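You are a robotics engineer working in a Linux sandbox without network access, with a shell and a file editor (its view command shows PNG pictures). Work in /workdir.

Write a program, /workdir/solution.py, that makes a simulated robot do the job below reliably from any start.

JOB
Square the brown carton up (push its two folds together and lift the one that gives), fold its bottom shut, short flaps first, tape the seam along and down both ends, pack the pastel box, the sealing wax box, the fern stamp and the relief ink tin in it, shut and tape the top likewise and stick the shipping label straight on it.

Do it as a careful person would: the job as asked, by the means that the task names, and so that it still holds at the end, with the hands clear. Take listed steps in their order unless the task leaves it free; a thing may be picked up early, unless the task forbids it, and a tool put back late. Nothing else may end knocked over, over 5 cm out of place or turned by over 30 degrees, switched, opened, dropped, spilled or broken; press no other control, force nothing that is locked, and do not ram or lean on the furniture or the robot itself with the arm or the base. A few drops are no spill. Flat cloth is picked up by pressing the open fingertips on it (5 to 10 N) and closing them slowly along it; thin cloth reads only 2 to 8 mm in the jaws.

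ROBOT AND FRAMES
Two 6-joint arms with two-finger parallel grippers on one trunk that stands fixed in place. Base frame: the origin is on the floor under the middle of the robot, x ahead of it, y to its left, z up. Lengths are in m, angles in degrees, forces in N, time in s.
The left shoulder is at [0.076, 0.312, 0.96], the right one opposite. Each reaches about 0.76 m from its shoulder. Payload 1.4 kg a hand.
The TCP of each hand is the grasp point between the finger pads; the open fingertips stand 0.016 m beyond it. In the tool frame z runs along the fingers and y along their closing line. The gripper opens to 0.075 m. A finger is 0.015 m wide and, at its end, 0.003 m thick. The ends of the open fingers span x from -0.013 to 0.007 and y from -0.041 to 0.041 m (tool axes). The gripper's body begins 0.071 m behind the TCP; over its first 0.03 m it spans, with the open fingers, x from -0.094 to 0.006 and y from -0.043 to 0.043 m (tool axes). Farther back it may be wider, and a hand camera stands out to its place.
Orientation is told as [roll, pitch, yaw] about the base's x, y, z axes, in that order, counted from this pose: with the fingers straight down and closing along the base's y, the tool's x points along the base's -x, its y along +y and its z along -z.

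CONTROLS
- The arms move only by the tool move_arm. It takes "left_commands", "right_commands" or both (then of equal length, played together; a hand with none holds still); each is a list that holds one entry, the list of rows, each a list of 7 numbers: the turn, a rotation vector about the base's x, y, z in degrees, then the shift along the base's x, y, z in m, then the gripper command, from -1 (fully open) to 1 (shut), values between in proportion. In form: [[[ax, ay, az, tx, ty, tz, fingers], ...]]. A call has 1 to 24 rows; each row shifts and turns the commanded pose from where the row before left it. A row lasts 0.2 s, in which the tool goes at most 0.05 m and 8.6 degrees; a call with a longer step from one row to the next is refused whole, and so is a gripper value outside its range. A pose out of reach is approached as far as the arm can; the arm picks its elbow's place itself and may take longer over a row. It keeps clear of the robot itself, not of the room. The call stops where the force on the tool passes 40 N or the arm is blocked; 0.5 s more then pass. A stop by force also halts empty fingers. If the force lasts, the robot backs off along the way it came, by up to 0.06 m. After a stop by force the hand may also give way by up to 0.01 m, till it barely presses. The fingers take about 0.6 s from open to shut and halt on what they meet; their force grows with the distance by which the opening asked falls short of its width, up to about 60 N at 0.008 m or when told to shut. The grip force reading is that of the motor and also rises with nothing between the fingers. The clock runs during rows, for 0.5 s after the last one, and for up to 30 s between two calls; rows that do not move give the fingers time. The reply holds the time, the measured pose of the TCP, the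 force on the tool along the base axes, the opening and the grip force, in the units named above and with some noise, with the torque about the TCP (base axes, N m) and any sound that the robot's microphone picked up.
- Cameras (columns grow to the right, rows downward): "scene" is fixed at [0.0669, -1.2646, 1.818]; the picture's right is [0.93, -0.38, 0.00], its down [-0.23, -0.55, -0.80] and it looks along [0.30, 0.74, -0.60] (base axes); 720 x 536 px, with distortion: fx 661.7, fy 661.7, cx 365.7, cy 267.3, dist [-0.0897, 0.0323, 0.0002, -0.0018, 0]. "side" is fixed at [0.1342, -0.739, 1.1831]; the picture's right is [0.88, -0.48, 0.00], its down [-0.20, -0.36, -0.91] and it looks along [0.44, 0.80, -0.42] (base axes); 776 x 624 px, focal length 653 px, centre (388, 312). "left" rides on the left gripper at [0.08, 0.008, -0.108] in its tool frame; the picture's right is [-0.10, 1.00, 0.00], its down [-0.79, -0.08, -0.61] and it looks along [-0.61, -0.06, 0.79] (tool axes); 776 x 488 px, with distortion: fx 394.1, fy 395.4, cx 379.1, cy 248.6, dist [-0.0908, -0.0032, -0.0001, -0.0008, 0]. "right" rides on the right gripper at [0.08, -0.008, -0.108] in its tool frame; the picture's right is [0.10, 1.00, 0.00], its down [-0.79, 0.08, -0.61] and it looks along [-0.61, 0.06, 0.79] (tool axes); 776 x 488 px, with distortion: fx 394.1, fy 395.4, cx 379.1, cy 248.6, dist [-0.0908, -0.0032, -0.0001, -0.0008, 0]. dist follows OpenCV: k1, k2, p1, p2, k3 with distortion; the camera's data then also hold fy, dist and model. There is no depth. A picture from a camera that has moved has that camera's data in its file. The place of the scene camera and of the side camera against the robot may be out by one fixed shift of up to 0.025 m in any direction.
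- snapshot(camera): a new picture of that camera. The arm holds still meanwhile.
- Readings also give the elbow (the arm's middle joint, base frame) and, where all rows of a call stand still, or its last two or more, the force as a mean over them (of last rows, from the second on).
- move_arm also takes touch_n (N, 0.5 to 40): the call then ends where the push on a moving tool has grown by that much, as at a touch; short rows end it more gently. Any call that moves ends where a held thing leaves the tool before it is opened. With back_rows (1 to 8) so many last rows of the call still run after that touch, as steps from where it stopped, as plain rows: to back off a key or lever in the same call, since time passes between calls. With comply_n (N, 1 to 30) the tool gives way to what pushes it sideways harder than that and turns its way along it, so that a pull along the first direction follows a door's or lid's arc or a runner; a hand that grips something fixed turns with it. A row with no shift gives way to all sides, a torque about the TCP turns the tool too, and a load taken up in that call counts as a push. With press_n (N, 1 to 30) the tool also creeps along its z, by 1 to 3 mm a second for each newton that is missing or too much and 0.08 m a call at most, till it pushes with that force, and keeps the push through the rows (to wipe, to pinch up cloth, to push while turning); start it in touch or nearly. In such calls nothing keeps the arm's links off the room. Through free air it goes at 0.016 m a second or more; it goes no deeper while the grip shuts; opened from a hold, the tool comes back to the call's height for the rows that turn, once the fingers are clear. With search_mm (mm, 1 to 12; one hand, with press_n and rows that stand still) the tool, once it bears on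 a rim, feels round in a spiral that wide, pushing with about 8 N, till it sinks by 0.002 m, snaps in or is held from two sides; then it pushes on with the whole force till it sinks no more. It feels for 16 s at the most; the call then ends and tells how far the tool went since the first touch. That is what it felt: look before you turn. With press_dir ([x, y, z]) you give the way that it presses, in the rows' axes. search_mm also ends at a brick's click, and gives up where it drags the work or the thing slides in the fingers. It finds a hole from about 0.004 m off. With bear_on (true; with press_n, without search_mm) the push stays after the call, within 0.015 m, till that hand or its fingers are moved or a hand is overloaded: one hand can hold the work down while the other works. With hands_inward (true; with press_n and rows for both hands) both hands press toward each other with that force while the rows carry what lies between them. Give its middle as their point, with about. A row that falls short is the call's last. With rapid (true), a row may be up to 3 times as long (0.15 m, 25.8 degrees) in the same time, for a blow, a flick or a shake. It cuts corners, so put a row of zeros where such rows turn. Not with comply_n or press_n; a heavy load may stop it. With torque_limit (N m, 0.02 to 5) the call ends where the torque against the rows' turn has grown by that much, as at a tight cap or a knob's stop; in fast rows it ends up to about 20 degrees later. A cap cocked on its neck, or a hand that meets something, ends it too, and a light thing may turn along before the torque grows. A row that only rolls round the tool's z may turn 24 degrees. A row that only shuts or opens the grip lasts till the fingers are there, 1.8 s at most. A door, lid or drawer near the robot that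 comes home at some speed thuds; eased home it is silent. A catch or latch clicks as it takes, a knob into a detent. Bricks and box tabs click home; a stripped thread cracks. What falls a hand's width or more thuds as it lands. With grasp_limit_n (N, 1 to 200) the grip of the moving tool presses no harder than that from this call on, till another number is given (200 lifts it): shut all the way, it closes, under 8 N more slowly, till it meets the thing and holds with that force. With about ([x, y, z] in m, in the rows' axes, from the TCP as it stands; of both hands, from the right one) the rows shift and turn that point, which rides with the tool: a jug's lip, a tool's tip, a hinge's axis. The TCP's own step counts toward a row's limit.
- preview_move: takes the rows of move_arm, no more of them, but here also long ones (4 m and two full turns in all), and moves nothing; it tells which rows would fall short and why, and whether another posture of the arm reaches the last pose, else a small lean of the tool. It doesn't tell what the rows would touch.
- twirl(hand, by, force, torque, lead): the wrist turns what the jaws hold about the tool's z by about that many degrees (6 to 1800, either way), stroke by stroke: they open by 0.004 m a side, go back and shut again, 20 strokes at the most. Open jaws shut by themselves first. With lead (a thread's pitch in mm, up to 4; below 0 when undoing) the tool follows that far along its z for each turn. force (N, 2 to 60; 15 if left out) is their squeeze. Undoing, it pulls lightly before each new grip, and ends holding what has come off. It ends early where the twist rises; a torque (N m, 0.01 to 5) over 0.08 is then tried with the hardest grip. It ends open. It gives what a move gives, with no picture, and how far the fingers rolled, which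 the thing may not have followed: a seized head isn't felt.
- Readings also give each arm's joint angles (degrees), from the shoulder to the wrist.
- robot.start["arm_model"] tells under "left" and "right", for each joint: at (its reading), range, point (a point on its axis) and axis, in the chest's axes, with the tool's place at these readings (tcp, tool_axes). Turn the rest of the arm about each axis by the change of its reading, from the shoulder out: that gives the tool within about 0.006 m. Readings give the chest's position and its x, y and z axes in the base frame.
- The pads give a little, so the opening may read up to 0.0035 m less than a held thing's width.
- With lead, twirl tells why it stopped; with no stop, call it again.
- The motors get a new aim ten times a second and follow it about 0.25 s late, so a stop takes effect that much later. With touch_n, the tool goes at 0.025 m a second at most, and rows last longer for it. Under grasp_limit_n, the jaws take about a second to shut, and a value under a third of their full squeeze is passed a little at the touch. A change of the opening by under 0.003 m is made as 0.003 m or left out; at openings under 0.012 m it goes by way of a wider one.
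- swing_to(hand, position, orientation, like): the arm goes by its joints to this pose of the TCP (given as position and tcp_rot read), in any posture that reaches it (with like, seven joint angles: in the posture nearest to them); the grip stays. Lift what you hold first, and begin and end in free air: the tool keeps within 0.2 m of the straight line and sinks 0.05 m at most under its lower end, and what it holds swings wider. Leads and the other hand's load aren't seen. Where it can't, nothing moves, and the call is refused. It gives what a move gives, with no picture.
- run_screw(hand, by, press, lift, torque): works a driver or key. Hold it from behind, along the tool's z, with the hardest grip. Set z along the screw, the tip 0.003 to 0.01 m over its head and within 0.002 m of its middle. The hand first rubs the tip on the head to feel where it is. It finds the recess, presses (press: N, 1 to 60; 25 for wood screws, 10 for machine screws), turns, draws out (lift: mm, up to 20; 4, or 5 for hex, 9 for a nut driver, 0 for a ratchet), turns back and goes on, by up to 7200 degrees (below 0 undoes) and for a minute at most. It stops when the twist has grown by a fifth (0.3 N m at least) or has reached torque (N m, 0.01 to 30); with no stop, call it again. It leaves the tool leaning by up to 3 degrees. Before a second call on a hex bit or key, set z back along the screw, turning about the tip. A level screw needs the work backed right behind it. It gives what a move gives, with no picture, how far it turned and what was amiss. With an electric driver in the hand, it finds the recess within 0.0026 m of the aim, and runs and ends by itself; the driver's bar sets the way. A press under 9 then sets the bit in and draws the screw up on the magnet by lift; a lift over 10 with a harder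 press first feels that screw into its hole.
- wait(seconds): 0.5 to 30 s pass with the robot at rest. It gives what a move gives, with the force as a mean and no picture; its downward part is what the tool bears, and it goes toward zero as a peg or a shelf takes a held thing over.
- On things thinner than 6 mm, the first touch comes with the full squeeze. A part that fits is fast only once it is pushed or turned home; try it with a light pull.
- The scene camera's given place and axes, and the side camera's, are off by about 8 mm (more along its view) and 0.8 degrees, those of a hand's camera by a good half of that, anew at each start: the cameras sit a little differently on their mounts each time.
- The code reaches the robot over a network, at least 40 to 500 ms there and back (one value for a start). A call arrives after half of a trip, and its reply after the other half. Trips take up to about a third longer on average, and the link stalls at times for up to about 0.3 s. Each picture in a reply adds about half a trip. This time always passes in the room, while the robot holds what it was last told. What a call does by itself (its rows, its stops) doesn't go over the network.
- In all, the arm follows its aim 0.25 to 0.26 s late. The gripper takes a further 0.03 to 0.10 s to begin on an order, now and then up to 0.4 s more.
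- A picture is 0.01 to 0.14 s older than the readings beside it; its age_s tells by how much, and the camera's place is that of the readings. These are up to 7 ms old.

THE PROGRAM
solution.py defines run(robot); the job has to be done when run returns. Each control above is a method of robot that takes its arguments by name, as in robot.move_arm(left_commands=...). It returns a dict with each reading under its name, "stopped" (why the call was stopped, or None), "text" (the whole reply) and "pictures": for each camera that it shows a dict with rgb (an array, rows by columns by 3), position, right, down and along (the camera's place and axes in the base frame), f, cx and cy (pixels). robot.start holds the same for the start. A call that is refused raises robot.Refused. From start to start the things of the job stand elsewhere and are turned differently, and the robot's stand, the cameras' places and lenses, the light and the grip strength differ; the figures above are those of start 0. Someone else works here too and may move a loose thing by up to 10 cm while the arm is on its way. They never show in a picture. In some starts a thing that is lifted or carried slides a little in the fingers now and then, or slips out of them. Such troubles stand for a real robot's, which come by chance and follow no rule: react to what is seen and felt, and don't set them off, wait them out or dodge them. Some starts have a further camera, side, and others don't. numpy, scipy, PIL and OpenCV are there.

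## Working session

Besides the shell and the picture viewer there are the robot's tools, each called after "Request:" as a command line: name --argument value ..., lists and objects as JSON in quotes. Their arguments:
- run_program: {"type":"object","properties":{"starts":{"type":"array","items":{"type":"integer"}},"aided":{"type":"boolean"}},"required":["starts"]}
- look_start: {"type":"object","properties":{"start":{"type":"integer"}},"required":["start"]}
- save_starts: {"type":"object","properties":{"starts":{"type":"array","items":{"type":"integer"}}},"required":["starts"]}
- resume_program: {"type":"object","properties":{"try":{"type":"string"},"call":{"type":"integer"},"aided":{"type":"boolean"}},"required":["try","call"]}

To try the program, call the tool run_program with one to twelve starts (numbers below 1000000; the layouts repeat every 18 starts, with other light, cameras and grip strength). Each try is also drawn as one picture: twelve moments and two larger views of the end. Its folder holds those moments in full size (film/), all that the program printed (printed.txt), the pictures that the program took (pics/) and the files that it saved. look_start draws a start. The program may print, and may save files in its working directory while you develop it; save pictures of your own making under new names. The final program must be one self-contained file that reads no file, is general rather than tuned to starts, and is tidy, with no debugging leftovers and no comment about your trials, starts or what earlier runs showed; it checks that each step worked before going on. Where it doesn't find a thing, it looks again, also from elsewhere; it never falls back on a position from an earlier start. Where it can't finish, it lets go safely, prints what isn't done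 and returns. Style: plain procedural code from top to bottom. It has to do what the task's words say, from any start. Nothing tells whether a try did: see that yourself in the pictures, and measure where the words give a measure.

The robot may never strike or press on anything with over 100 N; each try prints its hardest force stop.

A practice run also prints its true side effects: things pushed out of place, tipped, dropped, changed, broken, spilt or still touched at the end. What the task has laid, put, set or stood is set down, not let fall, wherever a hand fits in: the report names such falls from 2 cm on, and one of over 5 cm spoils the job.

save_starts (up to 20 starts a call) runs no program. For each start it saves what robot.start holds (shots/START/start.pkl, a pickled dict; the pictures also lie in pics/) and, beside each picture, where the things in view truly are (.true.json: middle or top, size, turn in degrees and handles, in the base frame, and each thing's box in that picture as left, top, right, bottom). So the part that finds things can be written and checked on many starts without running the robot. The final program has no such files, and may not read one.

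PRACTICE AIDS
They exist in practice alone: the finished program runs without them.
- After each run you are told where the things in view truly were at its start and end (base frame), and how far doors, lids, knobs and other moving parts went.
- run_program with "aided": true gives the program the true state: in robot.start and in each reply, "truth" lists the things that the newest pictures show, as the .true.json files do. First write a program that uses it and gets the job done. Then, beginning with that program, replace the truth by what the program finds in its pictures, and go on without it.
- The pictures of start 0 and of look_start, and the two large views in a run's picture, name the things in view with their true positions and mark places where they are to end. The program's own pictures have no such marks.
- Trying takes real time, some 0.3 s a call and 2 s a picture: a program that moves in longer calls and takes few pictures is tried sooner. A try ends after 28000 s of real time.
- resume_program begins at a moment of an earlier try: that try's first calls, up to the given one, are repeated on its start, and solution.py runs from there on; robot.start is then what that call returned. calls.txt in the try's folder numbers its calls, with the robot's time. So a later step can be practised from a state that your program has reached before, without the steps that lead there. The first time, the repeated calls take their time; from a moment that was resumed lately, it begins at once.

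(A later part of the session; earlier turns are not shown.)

View /workdir/runs/075_start36/film.png

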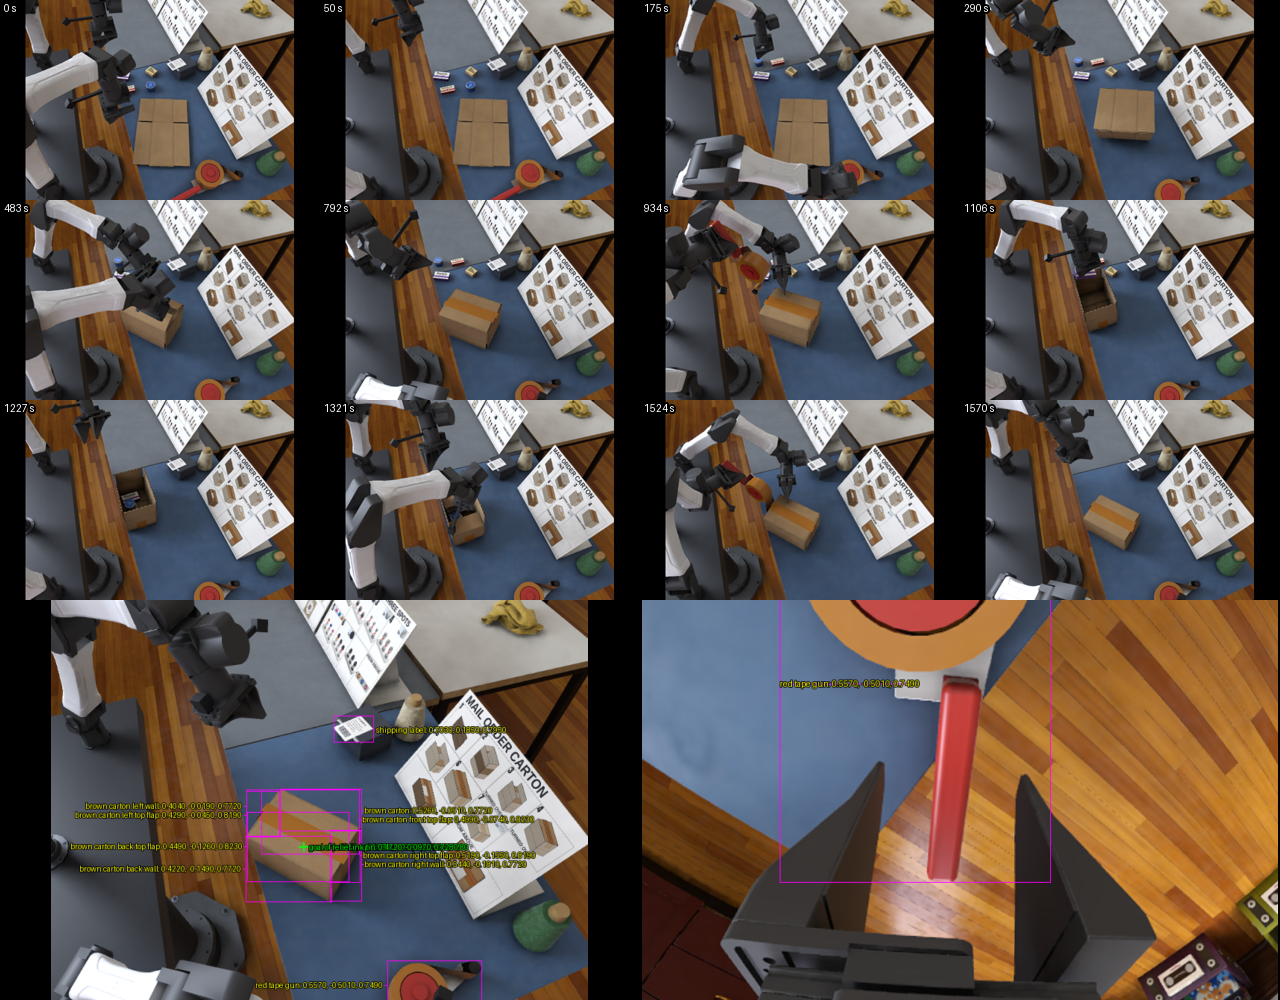

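```bash
cd /workdir; wc -l p/*.py; ls runs | tail -5; cat dev/go dev/tail dev/mk; cat x/all.py
```

```text
   470 p/1_motion.py
   355 p/2_vision.py
   268 p/3_finding.py
   159 p/4_goods.py
   439 p/5_carton.py
   258 p/6_tape.py
   162 p/7_pack.py
   101 p/8_run.py
    99 p/9_dev.py
  2311 total
074_start5
074_start7
074_start9
075_start36
076_start16
#!/bin/bash
# dev/go minutes [x-name]: dev build with a wall-clock limit
cd /workdir; echo $(( $(date +%s) + 60*$1 )) > deadline; dev/mk ${2:-all}; date
#!/bin/bash
# dev/tail minutes 'first line of job' [occurrence] [prefix statements]: build that runs the job from that line on
cd /workdir; python3 - "$2" "${3:-1}" "$4" <<'PY'
import sys,re
src=open('p/8_run.py').read(); body=re.search(r'def job\(\):\n(.*?)\n\n',src,re.S).group(1).split('\n')
i=[k for k,l in enumerate(body) if sys.argv[1] in l][int(sys.argv[2])-1]
open('x/tail.py','w').write('steps(*STEPS)\ndef job():\n    D.step = D.skip - 1\n'+(f'    {sys.argv[3]}\n' if sys.argv[3] else '')+'\n'.join(body[i:])+'\n')
PY
dev/go $1 tail; cat x/tail.py
#!/bin/bash
# dev/mk [extra file]: dev build; dev/mk final: final build
cd /workdir
if [ "$1" = final ]; then cat p/[1-8]_*.py > solution.py; else cat p/[1-8]_*.py p/9_dev.py ${1:+x/$1.py} > solution.py; fi
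python3 -m py_compile solution.py
steps(*STEPS)
```

```bash
cd /workdir; cat p/6_tape.py
```

```text
# ---------------------------------------------------------------- the tape gun

GUN_BALLS = np.array([(0.02, 0, 0, 0.02), (0.06, 0, 0, 0.02), (0.27, -0.005, 0, 0.038), (0.293, -0.03, 0, 0.016)]
                     + [(*(HUB + about(Z, turn) @ X * 0.026), 0.034) for turn in range(0, 360, 60)])
GUN_SLOPES = np.arange(40, 91, 5.0)


def gun_grip(slope, flip=1):
    """The hand on the gun's handle, in the gun's frame; flipped, the camera is on the side of the roll."""
    return vector(0.095 - 0.005 * flip, 0, -0.004), axes(vector(cosd(slope), 0, -sind(slope)), flip * Y)


TAPING_GRIP = gun_grip(80, -1)


def on_gun(spot, grip, up=0):
    return place(spot, (grip[0] + (GUN_HEIGHT + up) * Z, grip[1]))


def note_gun(grip):
    """Takes note of how the right hand holds the gun, or with None that it is empty."""
    g.grip, g.load["right"], g.carried["right"] = grip, EMPTY, np.zeros((0, 4))
    if grip:
        p, R = grip
        g.load["right"] = 4.5, ([0.175, 0.015, 0] - p) @ R, (ROLLER - p) @ R
        g.carried["right"] = np.c_[(GUN_BALLS[:, :3] - p) @ R, GUN_BALLS[:, 3]]


def gun_reach(spots, grip):
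    return rate([{"right": on_gun(spots, grip, up)} for up in (0, 0.06)], surroundings(["gun"]) + carton_solids(),
                TABLE_TOP, 0.06)


def take_gun(grip):
    """Closes the right hand on the gun's handle."""
    travel(right=on_gun(g.gun, grip, 0.075), jaws={"right": 0.06})
    settle("right", within=0.003)
    spot = fit_gun([shoot("right")], g.gun)
    if spot is None:
        g.gun = seek(find_gun, "right", beside(g.gun, *HUB[:2]), 0.13)
        raise Trouble("the gun has moved")
    g.gun = spot
    go(right=on_gun(spot, grip), step=0.015)
    settle("right")
    go(jaws={"right": 0}, rows=5, grasp_limit_n=200)
    holds("right", 0.016, 0.027)
    note_gun(grip)
    g.stand, g.gun = spot, None


def lay_gun(spot):
    """Sets the gun down at a spot that it is held over, and lets go."""
    grip = g.grip
    go(right=on_gun(spot, grip, 0.02), step=0.02, turn=5)
    go(right=on_gun(spot, grip, -0.002), step=0.006)
    note_gun(None)
    g.gun = spot
    go(right=on_gun(spot, grip), rows=3)
    go(jaws={"right": 0.06}, rows=4)
    go(right=on_gun(spot, grip, 0.075), step=0.02)


def move_gun(goal):
    """Lays the gun down elsewhere."""
    score = gun_reach(np.linspace(g.gun, goal, 3)[:, None], gun_grip(GUN_SLOPES)).min(0)
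    grip = gun_grip(best(GUN_SLOPES, score - 0.1 * np.abs(GUN_SLOPES - 70), "move the gun", -6))
    hub = beside(g.gun, *HUB[:2])
    take_gun(grip)
    go(right=[on_gun(beside(spot, *-HUB[:2]), grip, 0.025) for spot in np.linspace(hub, beside(goal, *HUB[:2]), 4)],
       step=0.015, turn=5)
    lay_gun(goal)
    g.gun = seek(find_gun, "right", beside(goal, *HUB[:2]), 0.1)
    if norm((g.gun - goal) * [1, 1, 0.002]) > 0.035:
        raise Trouble("the gun does not lie where it should")


def gun_stand():
    """A spot for the gun far to the right, where it can be gripped for taping."""
    hubs = options(np.arange(0.26, 0.6, 0.015), np.arange(-0.66, -0.2, 0.015), range(15, 100, 5)).T
    spots = beside(hubs, *-HUB[:2])
    P = at(spots[:, None], GUN_BALLS[2:, :3] + GUN_HEIGHT * Z)
    score = 400 * np.minimum(within(g.table, P)[..., :2].min((1, 2)) - 0.035,
                             (distance(P, surroundings(["gun"]) + carton_solids()) - GUN_BALLS[2:, 3]).min(1) - 0.01)
    spots, P, score = spots[score > 0], P[score > 0], score[score > 0]
    score = np.minimum(score, gun_reach(spots, TAPING_GRIP) - 2)
    return best(spots, np.where(score > 0, 0.3 * np.minimum(score, 4) + 40 * (P @ [0.4, -1, 0]).min(1), -1),
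                "lay the gun ready")


def roller_pose(level, along, up, slope, push=ZERO):
    """The hand that holds the gun's roller in the plane of the seam, with the handle at a slope."""
    R = np.c_[Y * cosd(slope) - Z * sind(slope), -Y * sind(slope) - Z * cosd(slope), -X]
    return vector(0, along, level + up) + R @ (g.grip[0] - ROLLER), R @ g.grip[1], push


def press_pose(level, x, y, heading, lean, push=ZERO, up=0):
    """The left fingertips on the shut top."""
    return with_point(vector(x, y, level + 0.0525 + up), leaning(heading, lean), (0.007, 0, 0.016), push)


def taping_fit(spots):
    """Scores of spots as places to tape the standing carton's seam."""
    level, gun, g.gun = carton_level(g.carton), g.gun, None
    note_gun(TAPING_GRIP)
    first, second = press_pose(level, 0, 0.04, -90, 48), press_pose(level, 0.053, 0.045, -146, 72)
    moments = [{"left": left, "right": roller_pose(level, *station)} for left, *station in (
        (first, -0.145, 0, 52), (first, -0.03, 0.063, 70), (second, 0.087, 0.063, 98), (second, 0.128, 0.037, 144),
        (second, 0.119, 0.002, 143), (second, 0.15, 0.1, 115))]
    score = suits(spots, moments, 0.02)
    note_gun(None)
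    g.gun = gun
    return score


def taping_spot():
    """Where the long flaps can be folded and the seam be taped, with some leeway."""
    def leeway(spots):
        return np.min([taping_fit(spots + shift * X) for shift in (-0.008, 0.008)], 0) + 1

    foot = g.carton["foot"]
    toppling = [{hand: clamp_pose(hand, vector(-0.0483, 0, TUBE + 0.028), 70) for hand in SIDE}] * (not foot)
    return choose_spot("tape the carton", (0.46, -0.1, 45), range(20, 71, 5), partial(room, **STANDING, foot=foot),
                       partial(suits, moments=folding_moments("long", foot)), leeway,
                       lambda spots: suits(spots, toppling, 0.075) + 4)


def ready_gun():
    move_gun(gun_stand())


def return_gun():
    """Lays the gun back where it was found, unless the carton is in the way."""
    hubs = np.linspace(beside(g.gun, *HUB[:2]), beside(g.home, *HUB[:2]), 5)
    P = at(beside(hubs, *-HUB[:2])[:, None], GUN_BALLS[:, :3] + GUN_HEIGHT * Z)
    if (distance(P, carton_solids()) - GUN_BALLS[:, 3]).min() > 0.012:
        move_gun(g.home)


def roll_shift():
    """How far ahead of its place the right camera sees the rim of the roll, with the gun held for taping."""
    picture, (p, R), shifts = shoot("right"), measured("right"), np.arange(0.017, -0.017, -0.0002)
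    P = vector(0.1354 + shifts[:, None], np.linspace(0.015, 0.025, 7), 0.0235)
    yellow = tint(seen(picture, p + (P - g.grip[0]) @ g.grip[1] @ R.T)[0].mean(1))[:, 1]
    log("   roll shift", 1000 * shifts[4 + (yellow[:-8] - yellow[8:]).argmax()], (yellow[:-8] - yellow[8:]).max())
    return shifts[4 + (yellow[:-8] - yellow[8:]).argmax()]


def stow_gun():
    """Lays the gun down where it was taken, or finds it if it has left the hand."""
    if g.grip and opening("right") < 0.012:
        under = np.r_[point_of("right", g.load["right"][1])[:2], g.stand[2]]
        note_gun(None)
        g.gun = beside(under, *-HUB[:2])
        g.gun = seek(find_gun, "right", under, 0.13)
    elif g.grip:
        travel(right=on_gun(g.stand, g.grip, 0.065))
        lay_gun(g.stand)


def shut_flaps():
    """Presses both long flaps down with the left hand and keeps them there; tells the carton's level as felt."""
    level = carton_level(g.carton)

    def pose(angle, push, up=0):
        width = np.interp(angle, (48, 72), (0.075, 0.044))
        up += (SHORT + CARD / 2 - width / 2) * cosd(angle) / sind(angle)
        return {"left": place(g.carton["spot"], press_pose(level, 0, 0.04, -90, 48, -push * (Z + 0.15 * Y), up)), "jaws": {"left": width}}

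    travel(**pose(45, 0, 0.035))
    if locate_carton() > 0.015:
        raise Trouble("the carton has moved")
    settle("left", within=0.003)
    g.states = long_folds((90, 90), (52, 52), (90, 24), (24, 90), (48, 24), (24, 48))
    for angle, push in ((50, 2), (62, 5), (75, 8), (90, 10), (90, 12)):
        go(**pose(angle, push), step=0.008, rows=3)
    higher = measured("left")[0][2] - g.want["left"][0][2]
    if higher > 0.014:
        raise Trouble("the flaps do not shut")
    return level + min(higher, 0.004)


def run_tape(left_level):
    """Runs the gun up the right wall, along the seam and down the left wall, while the left hand holds the top.

    Tells whether the tape was heard to unroll on both walls, and not to part between them.
    """
    level, bias, felt = carton_level(g.carton), np.zeros(3), np.zeros(3)

    def roll(along, up, slope, onto=ZERO, push=0, feel=False, step=0.006, **options):
        p, R, F = roller_pose(level, along, up, slope, push * onto)
        act(right=(p + felt + bias, R, F), step=step, turn=5, **options)
        miss = vector(0, along, level + up) + felt - within(g.carton["spot"], point_of("right", g.load["right"][2]))
        log("      roller", ints(1000 * (vector(0, along, up) - miss)), true_roller())
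        if norm(miss) > 0.04:
            raise Trouble("the gun is caught")
        bias[:] += 0.6 * (miss - onto * (miss @ onto))
        felt[:] -= feel * onto * (miss @ onto)

    seam, edge = partial(press_pose, left_level, 0, 0.04, -90, 48), partial(press_pose, left_level, 0.053, 0.045, -146, 72)
    travel(right=place(g.carton["spot"], roller_pose(level, -0.15, 0.04, 58)))
    roll(-0.14, 0, 52, step=0.015)
    if abs(roll_shift()) > 0.003:
        raise Trouble("the gun has slid in the fingers")
    roll(-0.135, 0, 52)
    g.heard = []
    roll(-0.119, 0, 52, Y, 2, step=0.004, left=seam(-12 * Z - 1.5 * Y))
    roll(-0.119, 0, 52, Y, 4.5, rows=3, left=seam(-12 * Z - 3 * Y))
    roll(-0.119, 0.018, 52, Y, 4.5)
    first, g.heard = g.heard, []
    roll(-0.119, 0.036, 52, Y, 4.5, True)
    roll(-0.122, 0.04, 52, Y, rows=3, left=seam(-11 * Z - 1.5 * Y))
    for station in ((-0.128, 0.06, 58), (-0.116, 0.075, 64), (-0.09, 0.074, 70), (-0.088, 0.064, 70, -Z, 2),
                    (-0.086, 0.063, 70, -Z, 5, True), (-0.08, 0.063, 70, -Z, 6, True), (-0.03, 0.063, 72, -Z, 6, True)):
        roll(*station)
    act(left=[seam(up=0.005), press_pose(left_level, 0.01, 0.05, -90, 52, up=0.03)])
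    act(left=press_pose(left_level, 0.06, 0.05, -146, 72, up=0.03), jaws={"left": 0})
    act(left=edge(up=0.012))
    settle("left", within=0.003)
    act(left=edge(-9 * Z), rows=4)
    roll(0.03, 0.063, 82, -Z, 6, True)
    roll(0.087, 0.063, 98, -Z, 6, True)
    roll(0.089, 0.065, 100, -Z, rows=3)
    for station in ((0.097, 0.074, 115), (0.116, 0.072, 132), (0.129, 0.056, 143), (0.128, 0.037, 144)):
        roll(*station)
    middle, g.heard = g.heard, []
    roll(0.119, 0.035, 144, -Y, 2, left=edge(Y - 11 * Z))
    roll(0.119, 0.033, 144, -Y, 4.5, rows=3, left=edge(3 * Y - 11 * Z))
    roll(0.119, 0.018, 144, -Y, 5)
    roll(0.119, 0.002, 143, -Y, 5, True)
    last = g.heard[:]
    roll(0.122, 0, 142, -Y, rows=3, left=edge(-9 * Z))
    for station in ((0.129, 0, 133), (0.131, 0, 125), (0.133, 0, 115), (0.15, 0, 115)):
        roll(*station)
    roll(0.15, 0.1, 115, step=0.015)
    act(left=edge(up=0.005), rows=3)
    back_off("left", 0.08, other=place(g.carton["spot"], roller_pose(level, 0.08, 0.115, 100)))
    roll(0, 0.13, 80, step=0.03)
    log("   heard", first, middle, last)
    return "rip" in first and "rip" in last and "snap" not in middle + last


def tape_seam():
    """Takes the gun, shuts the long flaps, tapes them and lays the gun down again."""
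    if gun_reach(g.gun, TAPING_GRIP) < 1:
        ready_gun()
    take_gun(TAPING_GRIP)
    note_gun((g.grip[0] - roll_shift() * X, g.grip[1]))
    go(right=on_gun(g.stand, g.grip, 0.065), step=0.02)
    whole = run_tape(shut_flaps())
    p, R, _ = roller_pose(carton_level(g.carton), -0.16, 0.11, 72)
    act(right=(p - 0.06 * X, R), step=0.03, turn=6)
    roll_shift()
    stow_gun()
    locate_carton("left")
    if not whole or min(g.carton["flaps"][:2]) < 75:
        raise Trouble("the tape does not hold the flaps from end to end")
```

```bash
cd /workdir; cat p/1_motion.py
```

```text
"""Makes up a carton, packs it, tapes it shut and labels it, with two soft arms.

Lengths are in m, angles in degrees, forces in N.  A pose is (position, rotation matrix) and may carry a
third entry, the force that the hand is to exert.  A spot is (x, y, yaw) on the table.  Most helpers take
stacks of their arguments too, so that many candidates can be rated at once.
"""
import itertools
import re
from functools import partial
from types import SimpleNamespace

import cv2
import numpy as np
from scipy.optimize import least_squares
from scipy.spatial.transform import Rotation

X, Y, Z = np.eye(3)
ZERO = np.zeros(3)
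TABLE = 0.72
SIDE = {"left": 1, "right": -1}
OTHER = {"left": "right", "right": "left"}
g = SimpleNamespace()  # the robot, its last reply and all that is known of the scene


class Trouble(Exception):
    """A step did not work."""


class GiveUp(Exception):
    """A step did not work in several tries."""


# ---------------------------------------------------------------- geometry

SKEW = np.array([np.cross(np.eye(3), axis).ravel() for axis in np.eye(3)])
DOWN = np.diag([-1.0, 1.0, -1.0])


def sind(a):
    return np.sin(np.radians(a))


def cosd(a):
    return np.cos(np.radians(a))


def wrap(a, period=360):
    return (a + period / 2) % period - period / 2


def vector(x, y, z):
    return np.stack(np.broadcast_arrays(x, y, z), -1).astype(float)


def norm(v):
    return np.linalg.norm(v, axis=-1)


def unit(v):
    return v / norm(v)[..., None]


def azimuth(v):
    return np.degrees(np.arctan2(v[..., 1], v[..., 0]))


def rot(v):
    """Rotation matrix of a rotation vector."""
    v = np.radians(v)
    a, k = norm(v)[..., None, None] / np.pi, (v @ SKEW).reshape(v.shape[:-1] + (3, 3))
    return np.eye(3) + np.sinc(a) * k + 0.5 * np.sinc(a / 2) ** 2 * k @ k


def about(axis, angle):
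    return rot(np.multiply.outer(angle, axis))


def rotvec(R):
    return Rotation.from_matrix(R).as_rotvec(degrees=True)


def apply(R, v):
    return (R @ np.asarray(v, float)[..., None])[..., 0]


def axes(z, y):
    z = unit(z)
    y = unit(y - z * (y * z).sum(-1)[..., None])
    return np.stack([np.cross(y, z), y, z], -1)


def leaning(heading, lean, roll=0):
    """The tool pointing toward a heading, leaning from the vertical; roll 0 has the camera underneath."""
    return about(Z, heading) @ about(-Y, lean) @ DOWN @ about(-Z, roll)


def with_point(P, R, point=(0, 0, 0.016), push=ZERO):
    """The pose that brings a point of the tool, as a rule the fingertips, to P."""
    return P - apply(R, point), R, push


def origin(spot):
    return np.asarray(spot) * [1, 1, 0] + TABLE * Z


def place(spot, pose):
    """A pose given in the frame of a spot, in the base frame."""
    T = about(Z, np.asarray(spot)[..., 2])
    p, R = origin(spot) + apply(T, pose[0]), T @ pose[1]
    shape = np.broadcast_shapes(p.shape[:-1], R.shape[:-2])
    push = apply(T, pose[2] if len(pose) > 2 else ZERO)
    return np.broadcast_to(p, shape + (3,)), np.broadcast_to(R, shape + (3, 3)), push


def raised(pose, height):
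    return pose[0] + height * Z, pose[1]


def at(spot, point):
    return origin(spot) + apply(about(Z, np.asarray(spot)[..., 2]), point)


def beside(spot, x, y, turn=0):
    """A spot given in the frame of another."""
    return at(spot, vector(x, y, 0)) * [1, 1, 0] + vector(0, 0, np.asarray(spot)[..., 2] + turn)


def within(spot, P):
    return (P - origin(spot)) @ about(Z, spot[2])


def block(spot, middle, half):
    """A solid, (middle, axes, half sizes), that stands square in the frame of a spot."""
    return at(spot, middle), about(Z, spot[2]), np.array(half)


def distance(P, solids):
    """Signed distance of points from the nearest solid."""
    best = np.full(P.shape[:-1], 1.0)
    for middle, R, half in solids:
        d = np.abs((P - middle) @ R) - half
        best = np.minimum(best, norm(np.maximum(d, 0)) + np.minimum(d.max(-1), 0))
    return best


# ---------------------------------------------------------------- the arms

LOW = np.array([-148, -88, 44, -88, 2, -118.0])
HIGH = np.array([173, 118, 175, 88, 178, 118.0])
STIFFNESS = np.array([80, 80, 80, 10, 10, 10.0])  # N m per radian
FRICTION = np.array([0.25, 0.85, 0.5, 0.62, 0.52, 0.4])  # how far each joint trails its aim
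MOST_GIVE = 16.5  # the arm counts as blocked where the tool trails its aim by some 20 degrees
LIFTS = [(0, 0, 0), (7, 0, 0), (14, 0, 0), (24, 0, 0), (0, 12, 0), (0, 0, 25), (14, 14, 0), (14, 0, 30), (0, 25, 25),
         (38, 0, 0), (25, 25, 15)]  # turns of shoulder, elbow and wrist that raise the hand
EMPTY = (0, ZERO, 0.014 * Z)  # a hand's load: weight, centre of gravity, working point
FINGER_BALLS = np.array([(0, 0.001, 0.011, 0.006), (-0.004, 0.002, -0.004, 0.009), (-0.012, 0.002, -0.025, 0.016),
                         (-0.035, 0, -0.05, 0.024)])  # x, y from the pad, z, radius
HAND_BALLS = np.array([
    (-0.07, 0, -0.065, 0.03), (-0.02, 0.02, -0.08, 0.03), (-0.02, -0.02, -0.08, 0.03), (-0.068, 0.02, -0.085, 0.03),
    (-0.068, -0.02, -0.085, 0.03), (-0.044, 0, -0.125, 0.035), (-0.044, 0, -0.166, 0.04),
    (0.03, 0, -0.118, 0.015), (0.085, 0.012, -0.113, 0.022), (0.085, -0.012, -0.113, 0.022)])
KNEE = np.r_[np.zeros(6), 0.05, 0.037, 0.025, 0.012, 0]  # how far the forearm stands out from the line of its joints
TRUNK = [(np.array([0.02, 0, 0.86]), np.eye(3), np.array([0.142, 0.42, 0.034])),
         (np.array([-0.02, 0, 1.0]), np.eye(3), np.array([0.06, 0.06, 0.6]))]


def shoulder(hand):
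    return np.array([0.06, 0.3 * SIDE[hand], 0.96])


def inverse(hand, p, R):
    """Joint angles of the ideal arm for a pose."""
    s, z = -SIDE[hand], R[..., 2]
    wrist = p - 0.1664 * z - 0.044 * R[..., 0] - shoulder(hand)
    out = unit(wrist * [1, 1, 0])
    swing = np.arcsin(np.clip(out[..., 0] * z[..., 1] - out[..., 1] * z[..., 0], -1, 1))
    pitch = np.arctan2(-z[..., 2], (z * out).sum(-1))
    under = -np.sin(pitch)[..., None] * out - np.cos(pitch)[..., None] * Z
    roll = np.arctan2(-(R[..., 1] * under).sum(-1), (R[..., 0] * under).sum(-1))
    r = norm(wrist[..., :2]) - 0.074 * np.cos(pitch) - 0.02
    h = wrist[..., 2] + 0.074 * np.sin(pitch)
    upper, fore = 0.264, np.hypot(0.245, 0.06)
    bend = np.arccos(np.clip((r * r + h * h - upper ** 2 - fore ** 2) / (2 * upper * fore), -1, 1))
    q2 = np.arctan2(r, h) - np.arctan2(fore * np.sin(bend), upper + fore * np.cos(bend))
    q3 = bend + np.arctan2(0.06, 0.245)
    q = [s * np.radians(azimuth(out)), q2, q3, pitch - q2 - q3 + np.pi / 2, np.pi / 2 - s * swing, s * roll]
    return np.degrees(np.stack(q, -1))


def forward(hand, q):
    """Pose of the ideal arm's tool, and the place and the axis of each joint."""
    s = -SIDE[hand]
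    spins = np.array([s * Z, Y, Y, Y, -s * Z, s * X])
    links = [(0.02, 0, 0), (0, 0, 0.264), (0.245, 0, 0.06), (0.074, 0, 0), ZERO, (0.1664, 0, -0.044)]
    turns = rot(spins * (q - [0, 0, 90, 0, 90, 0])[..., None])
    p, R, places, pins = shoulder(hand) + 0 * q[..., :3], np.eye(3), [], []
    for i in range(6):
        R = R @ turns[..., i, :, :]
        places.append(p)
        pins.append(R @ spins[i])
        p = p + R @ links[i]
    return p, R @ np.c_[-Z, Y, X], np.stack(places, -2), np.stack(pins, -2)


def joint_error(arm, q, weight=0):
    """True less read joint angles: fixed offsets, and the give of three joints under the arm's weight."""
    slope = q[..., 1] + q[..., 2] - 90
    wrist = (1.3 + 0.24 * weight) * cosd(slope + q[..., 3])
    elbow = wrist + (20 + weight) * (0.245 * cosd(slope) + 0.06 * sind(slope))
    upper = elbow + (32 + weight) * 0.264 * sind(q[..., 1])
    return arm["offset"] + np.stack([upper - 8, elbow - 5, wrist], -1) * arm["give"] @ np.eye(6)[1:4]


def joints_for(hand, p, R, *_):
    """What the joints read when the tool is truly at a pose."""
    arm = g.arm[hand]
    q = inverse(hand, p - arm["shift"], R)
    return q - joint_error(arm, q - arm["offset"], g.load[hand][0])


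def pose_of(hand, q):
    """The tool's true pose when the joints read q."""
    p, R, _, _ = forward(hand, q + joint_error(g.arm[hand], q, g.load[hand][0]))
    return p + g.arm[hand]["shift"], R


def slack(q):
    """Degrees left to the nearest joint limit."""
    return np.minimum((q - LOW) * [1, 1, 0.7, 1, 1, 1], HIGH - q).min(-1)


def ease(hand, pose):
    return slack(joints_for(hand, *pose))


def read_pose(hand):
    R = Rotation.from_euler("xyz", g.reply[hand + "_tcp_rot"], degrees=True).as_matrix()
    return np.array(g.reply[hand + "_position"]), R @ DOWN


def joints(hand):
    return inverse(hand, *read_pose(hand))


def measured(hand):
    return pose_of(hand, joints(hand))


def point_of(hand, point=(0, 0, 0.016)):
    p, R = measured(hand)
    return p + R @ point


def opening(hand):
    return g.reply[hand + "_grip_width"]


def lever(hand, q, point):
    """Joint torques per newton of force at a point of the tool."""
    p, R, places, pins = forward(hand, q)
    return np.cross(pins, p + R @ point - places)


def force(hand):
    """The force that the hand exerts at its working point, reckoned from how far the joints give."""
    q = joints(hand)
    weight, middle, point = g.load[hand]
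    give = np.radians(inverse(hand, *g.command[hand]) - q - 0.7 * FRICTION * g.way[hand])
    torque = give * STIFFNESS - weight * lever(hand, q, middle)[:, 2]
    trust = 1 / (FRICTION * STIFFNESS)
    return np.linalg.lstsq(lever(hand, q, point) * trust[:, None], torque * trust, rcond=None)[0]


def balls(hand, pose, width=None):
    """The arm, the fingers, the hand and what it carries as balls: their middles and their radii."""
    p, R, shift = pose[0], pose[1], g.arm[hand]["shift"]
    finger = FINGER_BALLS + [0, (g.jaws[hand] if width is None else width) / 2, 0, 0]
    held = np.vstack([finger, finger * [1, -1, 1, 1], HAND_BALLS, g.carried[hand]])
    _, _, places, pins = forward(hand, inverse(hand, p - shift, R))
    share = np.maximum(0, 1 - np.abs(np.linspace(1, 3, 11)[:, None] - np.arange(6)))
    knee = np.cross(unit(places[..., 3:4, :] - places[..., 2:3, :]), pins[..., 2:3, :])
    middles = [share @ places + shift + KNEE[:, None] * knee, p[..., None, :] + held[:, :3] @ np.swapaxes(R, -1, -2)]
    return np.concatenate(middles, -2), np.r_[np.full(11, 0.045), held[:, 3]]


def apart(a, b):
    return (norm(a[0][..., :, None, :] - b[0][..., None, :, :]) - a[1][:, None] - b[1]).min((-1, -2))


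def clearance(hand, pose, solids, other=None, touched=(), width=None):
    """Least gap between an arm and the solids, the trunk, itself and the balls of the other arm.

    The fingers may meet the touched solids, and the rest may come close to them.
    """
    P, r = balls(hand, pose, width)
    gaps = [(distance(P, solids) - r).min(-1),
            np.delete(distance(P, touched) - r, np.s_[11:19], -1).min(-1) + 0.008,
            (distance(P, TRUNK) - r - np.clip(0.06 - 1.5 * r, -0.005, 0.013))[..., 5:].min(-1),
            apart((P[..., :5, :], r[:5]), (P[..., 19:, :], r[19:])) - 0.015]
    return np.min(gaps + ([] if other is None else [apart((P, r), other)]), 0)


def rate(moments, solids, touched=(), width=None):
    """How well moments, each with a pose for one hand or both, suit the arms: up to 10, under 0 not at all."""
    score = 10
    for moment in moments:
        for hand, pose in moment.items():
            other = balls("right", moment["right"], width) if hand == "left" and "right" in moment else None
            gap = clearance(hand, pose, solids, other, touched, width)
            score = np.minimum(score, np.minimum(ease(hand, pose) - 2, 500 * (gap - 0.002)))
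    return score


def options(*ranges):
    """All combinations of values, as one array for each range."""
    return np.array(list(itertools.product(*ranges)), float).T


# ---------------------------------------------------------------- moving

def aim(hand, p, R, push):
    """The command under which the soft arm comes to a pose and pushes there with a force."""
    q = joints_for(hand, p, R)
    weight, middle, point = g.load[hand]
    g.way[hand] = np.clip(g.way[hand] + (q - g.q[hand]) / 0.12, -1, 1)
    g.trim[hand] = g.trim[hand] * np.exp(-np.abs(q - g.q[hand]).max() / 15)
    g.q[hand] = q
    sag = np.degrees(weight * lever(hand, q, middle)[:, 2] / STIFFNESS)
    give = np.degrees(lever(hand, q, point) @ push / STIFFNESS)
    give *= min(1, MOST_GIVE / (norm((sag + give) @ forward(hand, q)[3]) + 1e-9))
    q = q + sag + give + g.trim[hand] + FRICTION * g.way[hand]
    return forward(hand, np.clip(q, LOW + [1, 1, -6, 1, 1, 1], HIGH - 1))[:2]


def send(commands, **options):
    """Plays lists of commanded poses, one list a hand."""
    rows = {hand: [] for hand in commands}
    for poses in zip(*commands.values()):
        steps = [np.r_[rotvec(R @ g.command[hand][1].T), p - g.command[hand][0]]
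                 for hand, (p, R) in zip(commands, poses)]
        parts = 1 + int(max(max(norm(step[:3]) / 8.4, norm(step[3:]) / 0.048) for step in steps))
        for hand, step, pose in zip(commands, steps, poses):
            rows[hand] += [[*map(float, step / parts), float(1 - g.jaws[hand] / 0.0375)]] * parts
            g.command[hand] = pose
    for i in range(0, len(rows[hand]), 24):
        g.reply = g.robot.move_arm(**{hand + "_commands": [rows[hand][i:i + 24]] for hand in rows}, **options)
        text = g.reply["text"]
        g.heard += re.findall(r"\b(?:rip|snap)\b", text)
        g.astray |= {hand for hand in rows if hand + " hand out of reach" in text}
        misses = re.findall(r"short by ([\d.]+) m and ([\d.]+) degrees", text)
        if g.reply["stopped"] or any(float(shift) > 0.012 or float(turn) > 5 for shift, turn in misses):
            g.astray |= set(rows)
            for hand in SIDE if g.reply["stopped"] else rows:
                g.command[hand], g.want[hand], g.q[hand] = read_pose(hand), (*measured(hand), ZERO), joints(hand)
            raise Trouble("an arm fell short of its way: " + str(g.reply["stopped"] or "out of reach"))


def go(left=None, right=None, step=0.04, turn=7.0, rows=1, by_joints=False, jaws=None, **options):
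    """Moves one hand or both through a pose or a list of poses, with the jaws at the given openings."""
    paths = {hand: path if isinstance(path, list) else [path]
             for hand, path in (("left", left), ("right", right)) if path is not None}
    for hand in jaws or {}:
        paths.setdefault(hand, [g.want[hand]] * max(map(len, paths.values()), default=1))
    if min(ease(hand, pose) for hand in paths for pose in paths[hand]) < -6:
        raise Trouble("a pose is out of reach")
    g.jaws.update(jaws or {})
    commands = {hand: [] for hand in paths}
    for goals in zip(*paths.values()):
        legs = [(hand, g.want[hand], (*goal, ZERO)[:3]) for hand, goal in zip(paths, goals)]
        count = max(max(norm(rotvec(b[1] @ a[1].T)) / turn, norm(b[0] - a[0]) / step) for _, a, b in legs)
        count = max(rows, int(np.ceil(count - 1e-6)))
        for hand, a, b in legs:
            spin, qa, qb = rotvec(b[1] @ a[1].T), joints_for(hand, *a), joints_for(hand, *b)
            for s in np.arange(1, count + 1) / count:
                straight = a[0] + s * (b[0] - a[0]), rot(s * spin) @ a[1]
                pose = pose_of(hand, qa + s * (qb - qa)) if by_joints else straight
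                commands[hand].append(aim(hand, *pose, a[2] + s * (b[2] - a[2])))
            g.want[hand] = b
    send(commands, **options)


def settle(*hands, within=0.002):
    """Trims the aim of hands in free air till they are where they should be."""
    for _ in range(3):
        off = [hand for hand in hands if norm(measured(hand)[0] - g.want[hand][0]) > within]
        if not off:
            return
        for hand in off:
            error = g.q[hand] - joints(hand)
            large = np.abs(error) > 0.1
            g.trim[hand] = g.trim[hand] + large * np.where(error * g.way[hand] > 0, error, error / 2)
            g.way[hand] = np.where(large, np.sign(error), g.way[hand])
        go(**{hand: g.want[hand] for hand in off})


def rejoin(hand):
    """After a row has fallen short, the commanded pose is unknown: in free air this makes it known again."""
    g.command[hand] = p, R = read_pose(hand)
    angles = Rotation.from_matrix(R @ DOWN).as_euler("xyz", degrees=True)
    try:
        g.reply = g.robot.swing_to(hand=hand, position=p.tolist(), orientation=angles.tolist(),
                                   like=list(g.reply[hand + "_joint angles"]))
        g.astray.remove(hand)
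    except g.robot.Refused:
        g.command[hand] = forward(hand, joints(hand) + 0.7 * FRICTION * g.way[hand])[:2]
    g.trim[hand] = np.zeros(6)
    go(**{hand: g.want[hand]})


def back_off(hand, reach=0.06, solids=None, other=None):
    """Draws a hand out of the work along the freest straight way."""
    p, R = g.want[hand][:2]
    ways = reach * unit(options(*[(-1, -0.5, 0, 0.5, 1)] * 2, (0.15, 0.6, 1.5)).T)
    poses = p + ways[:, None] * np.linspace(0.25, 1, 4)[:, None], R
    other = balls(OTHER[hand], other or measured(OTHER[hand]))
    gaps = np.array([clearance(hand, poses, [solid], other) for solid in solids or everything()])
    score = np.minimum(gaps, 0.03).sum((0, 2)) + 2 * np.minimum(gaps.min(0), 0.01).sum(1)
    score += 0.02 * np.minimum(ease(hand, poses), 2).min(1) + 0.1 * ways @ (Z - R[:, 2] + SIDE[hand] * Y)
    go(**{hand: (p + ways[score.argmax()], R)}, step=0.02)


def route(hand, goal, solids, other):
    """The safest way by the joints to a pose: (gap that it lacks, poses on the way)."""
    ends = joints_for(hand, *g.want[hand]), joints_for(hand, *goal)
    times = np.r_[np.linspace(0, 1, 7), np.linspace(1, 2, 24), np.linspace(2, 3, 7)]
    for count in (1, 4, len(LIFTS)):
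        lifts = np.array(list(itertools.product(LIFTS[:count], repeat=2)))
        corners = np.repeat([np.repeat(ends, 2, 0)], len(lifts), 0)
        corners[:, 1:3, 1:4] = np.maximum(corners[:, 1:3, 1:4] - lifts, LOW[1:4] + 3)
        p, R = pose_of(hand, np.maximum(0, 1 - np.abs(times[:, None] - np.arange(4))) @ corners)
        gap = clearance(hand, (p, R), solids, other)
        need = np.minimum(gap[0, 0] + 0.15 * norm(p - p[0, 0]), gap[0, -1] + 0.15 * norm(p - p[0, -1])) - 0.004
        lack = np.maximum(np.minimum(need, 0.035) - gap, 0).max(1)
        best = np.argmin(lack + 1e-5 * lifts.sum((1, 2)))
        if lack[best] < 0.001:
            break
    return lack[best], [pose_of(hand, q) for q in corners[best, 1:3]] + [goal]


def travel(jaws=None, **goals):
    """Takes hands to poses through free air, over all that stands on the table, one after the other."""
    solids = everything()
    plans = []
    for order in itertools.permutations(goals):
        poses, ways = dict(g.want), []
        for hand in order:
            ways.append((hand, *route(hand, goals[hand], solids, balls(OTHER[hand], poses[OTHER[hand]]))))
            poses[hand] = goals[hand]
        plans.append(ways)
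    for hand, _, path in min(plans, key=lambda ways: max(way[1] for way in ways)):
        if norm(path[0][0] - g.want[hand][0]) > 0.002:
            go(**{hand: path[:1]}, by_joints=True)
        go(**{hand: path[1:]}, by_joints=True, jaws={hand: (jaws or g.jaws).get(hand, g.jaws[hand])})
        if hand in g.astray:
            rejoin(hand)


def begin(robot):
    g.robot, g.reply = robot, robot.start
    g.arm = {hand: {"offset": np.zeros(6), "give": np.array([0.1, 0.15, 0.15]), "shift": ZERO,
                    "mount": np.zeros(6)} for hand in SIDE}
    g.load, g.carried = dict.fromkeys(SIDE, EMPTY), dict.fromkeys(SIDE, np.zeros((0, 4)))
    g.command = {hand: read_pose(hand) for hand in SIDE}
    g.want = {hand: (*measured(hand), ZERO) for hand in SIDE}
    g.q, g.jaws = {hand: joints(hand) for hand in SIDE}, dict.fromkeys(SIDE, 0.075)
    g.way, g.trim = dict.fromkeys(SIDE, np.zeros(6)), dict.fromkeys(SIDE, np.zeros(6))
    g.scene_error, g.cast = np.zeros(6), {}
    g.table = g.board = g.carton = g.gun = g.grip = g.held = g.feeder = g.label = None
    g.goods, g.states, g.astray, g.heard = {}, [{}], set(), []
```

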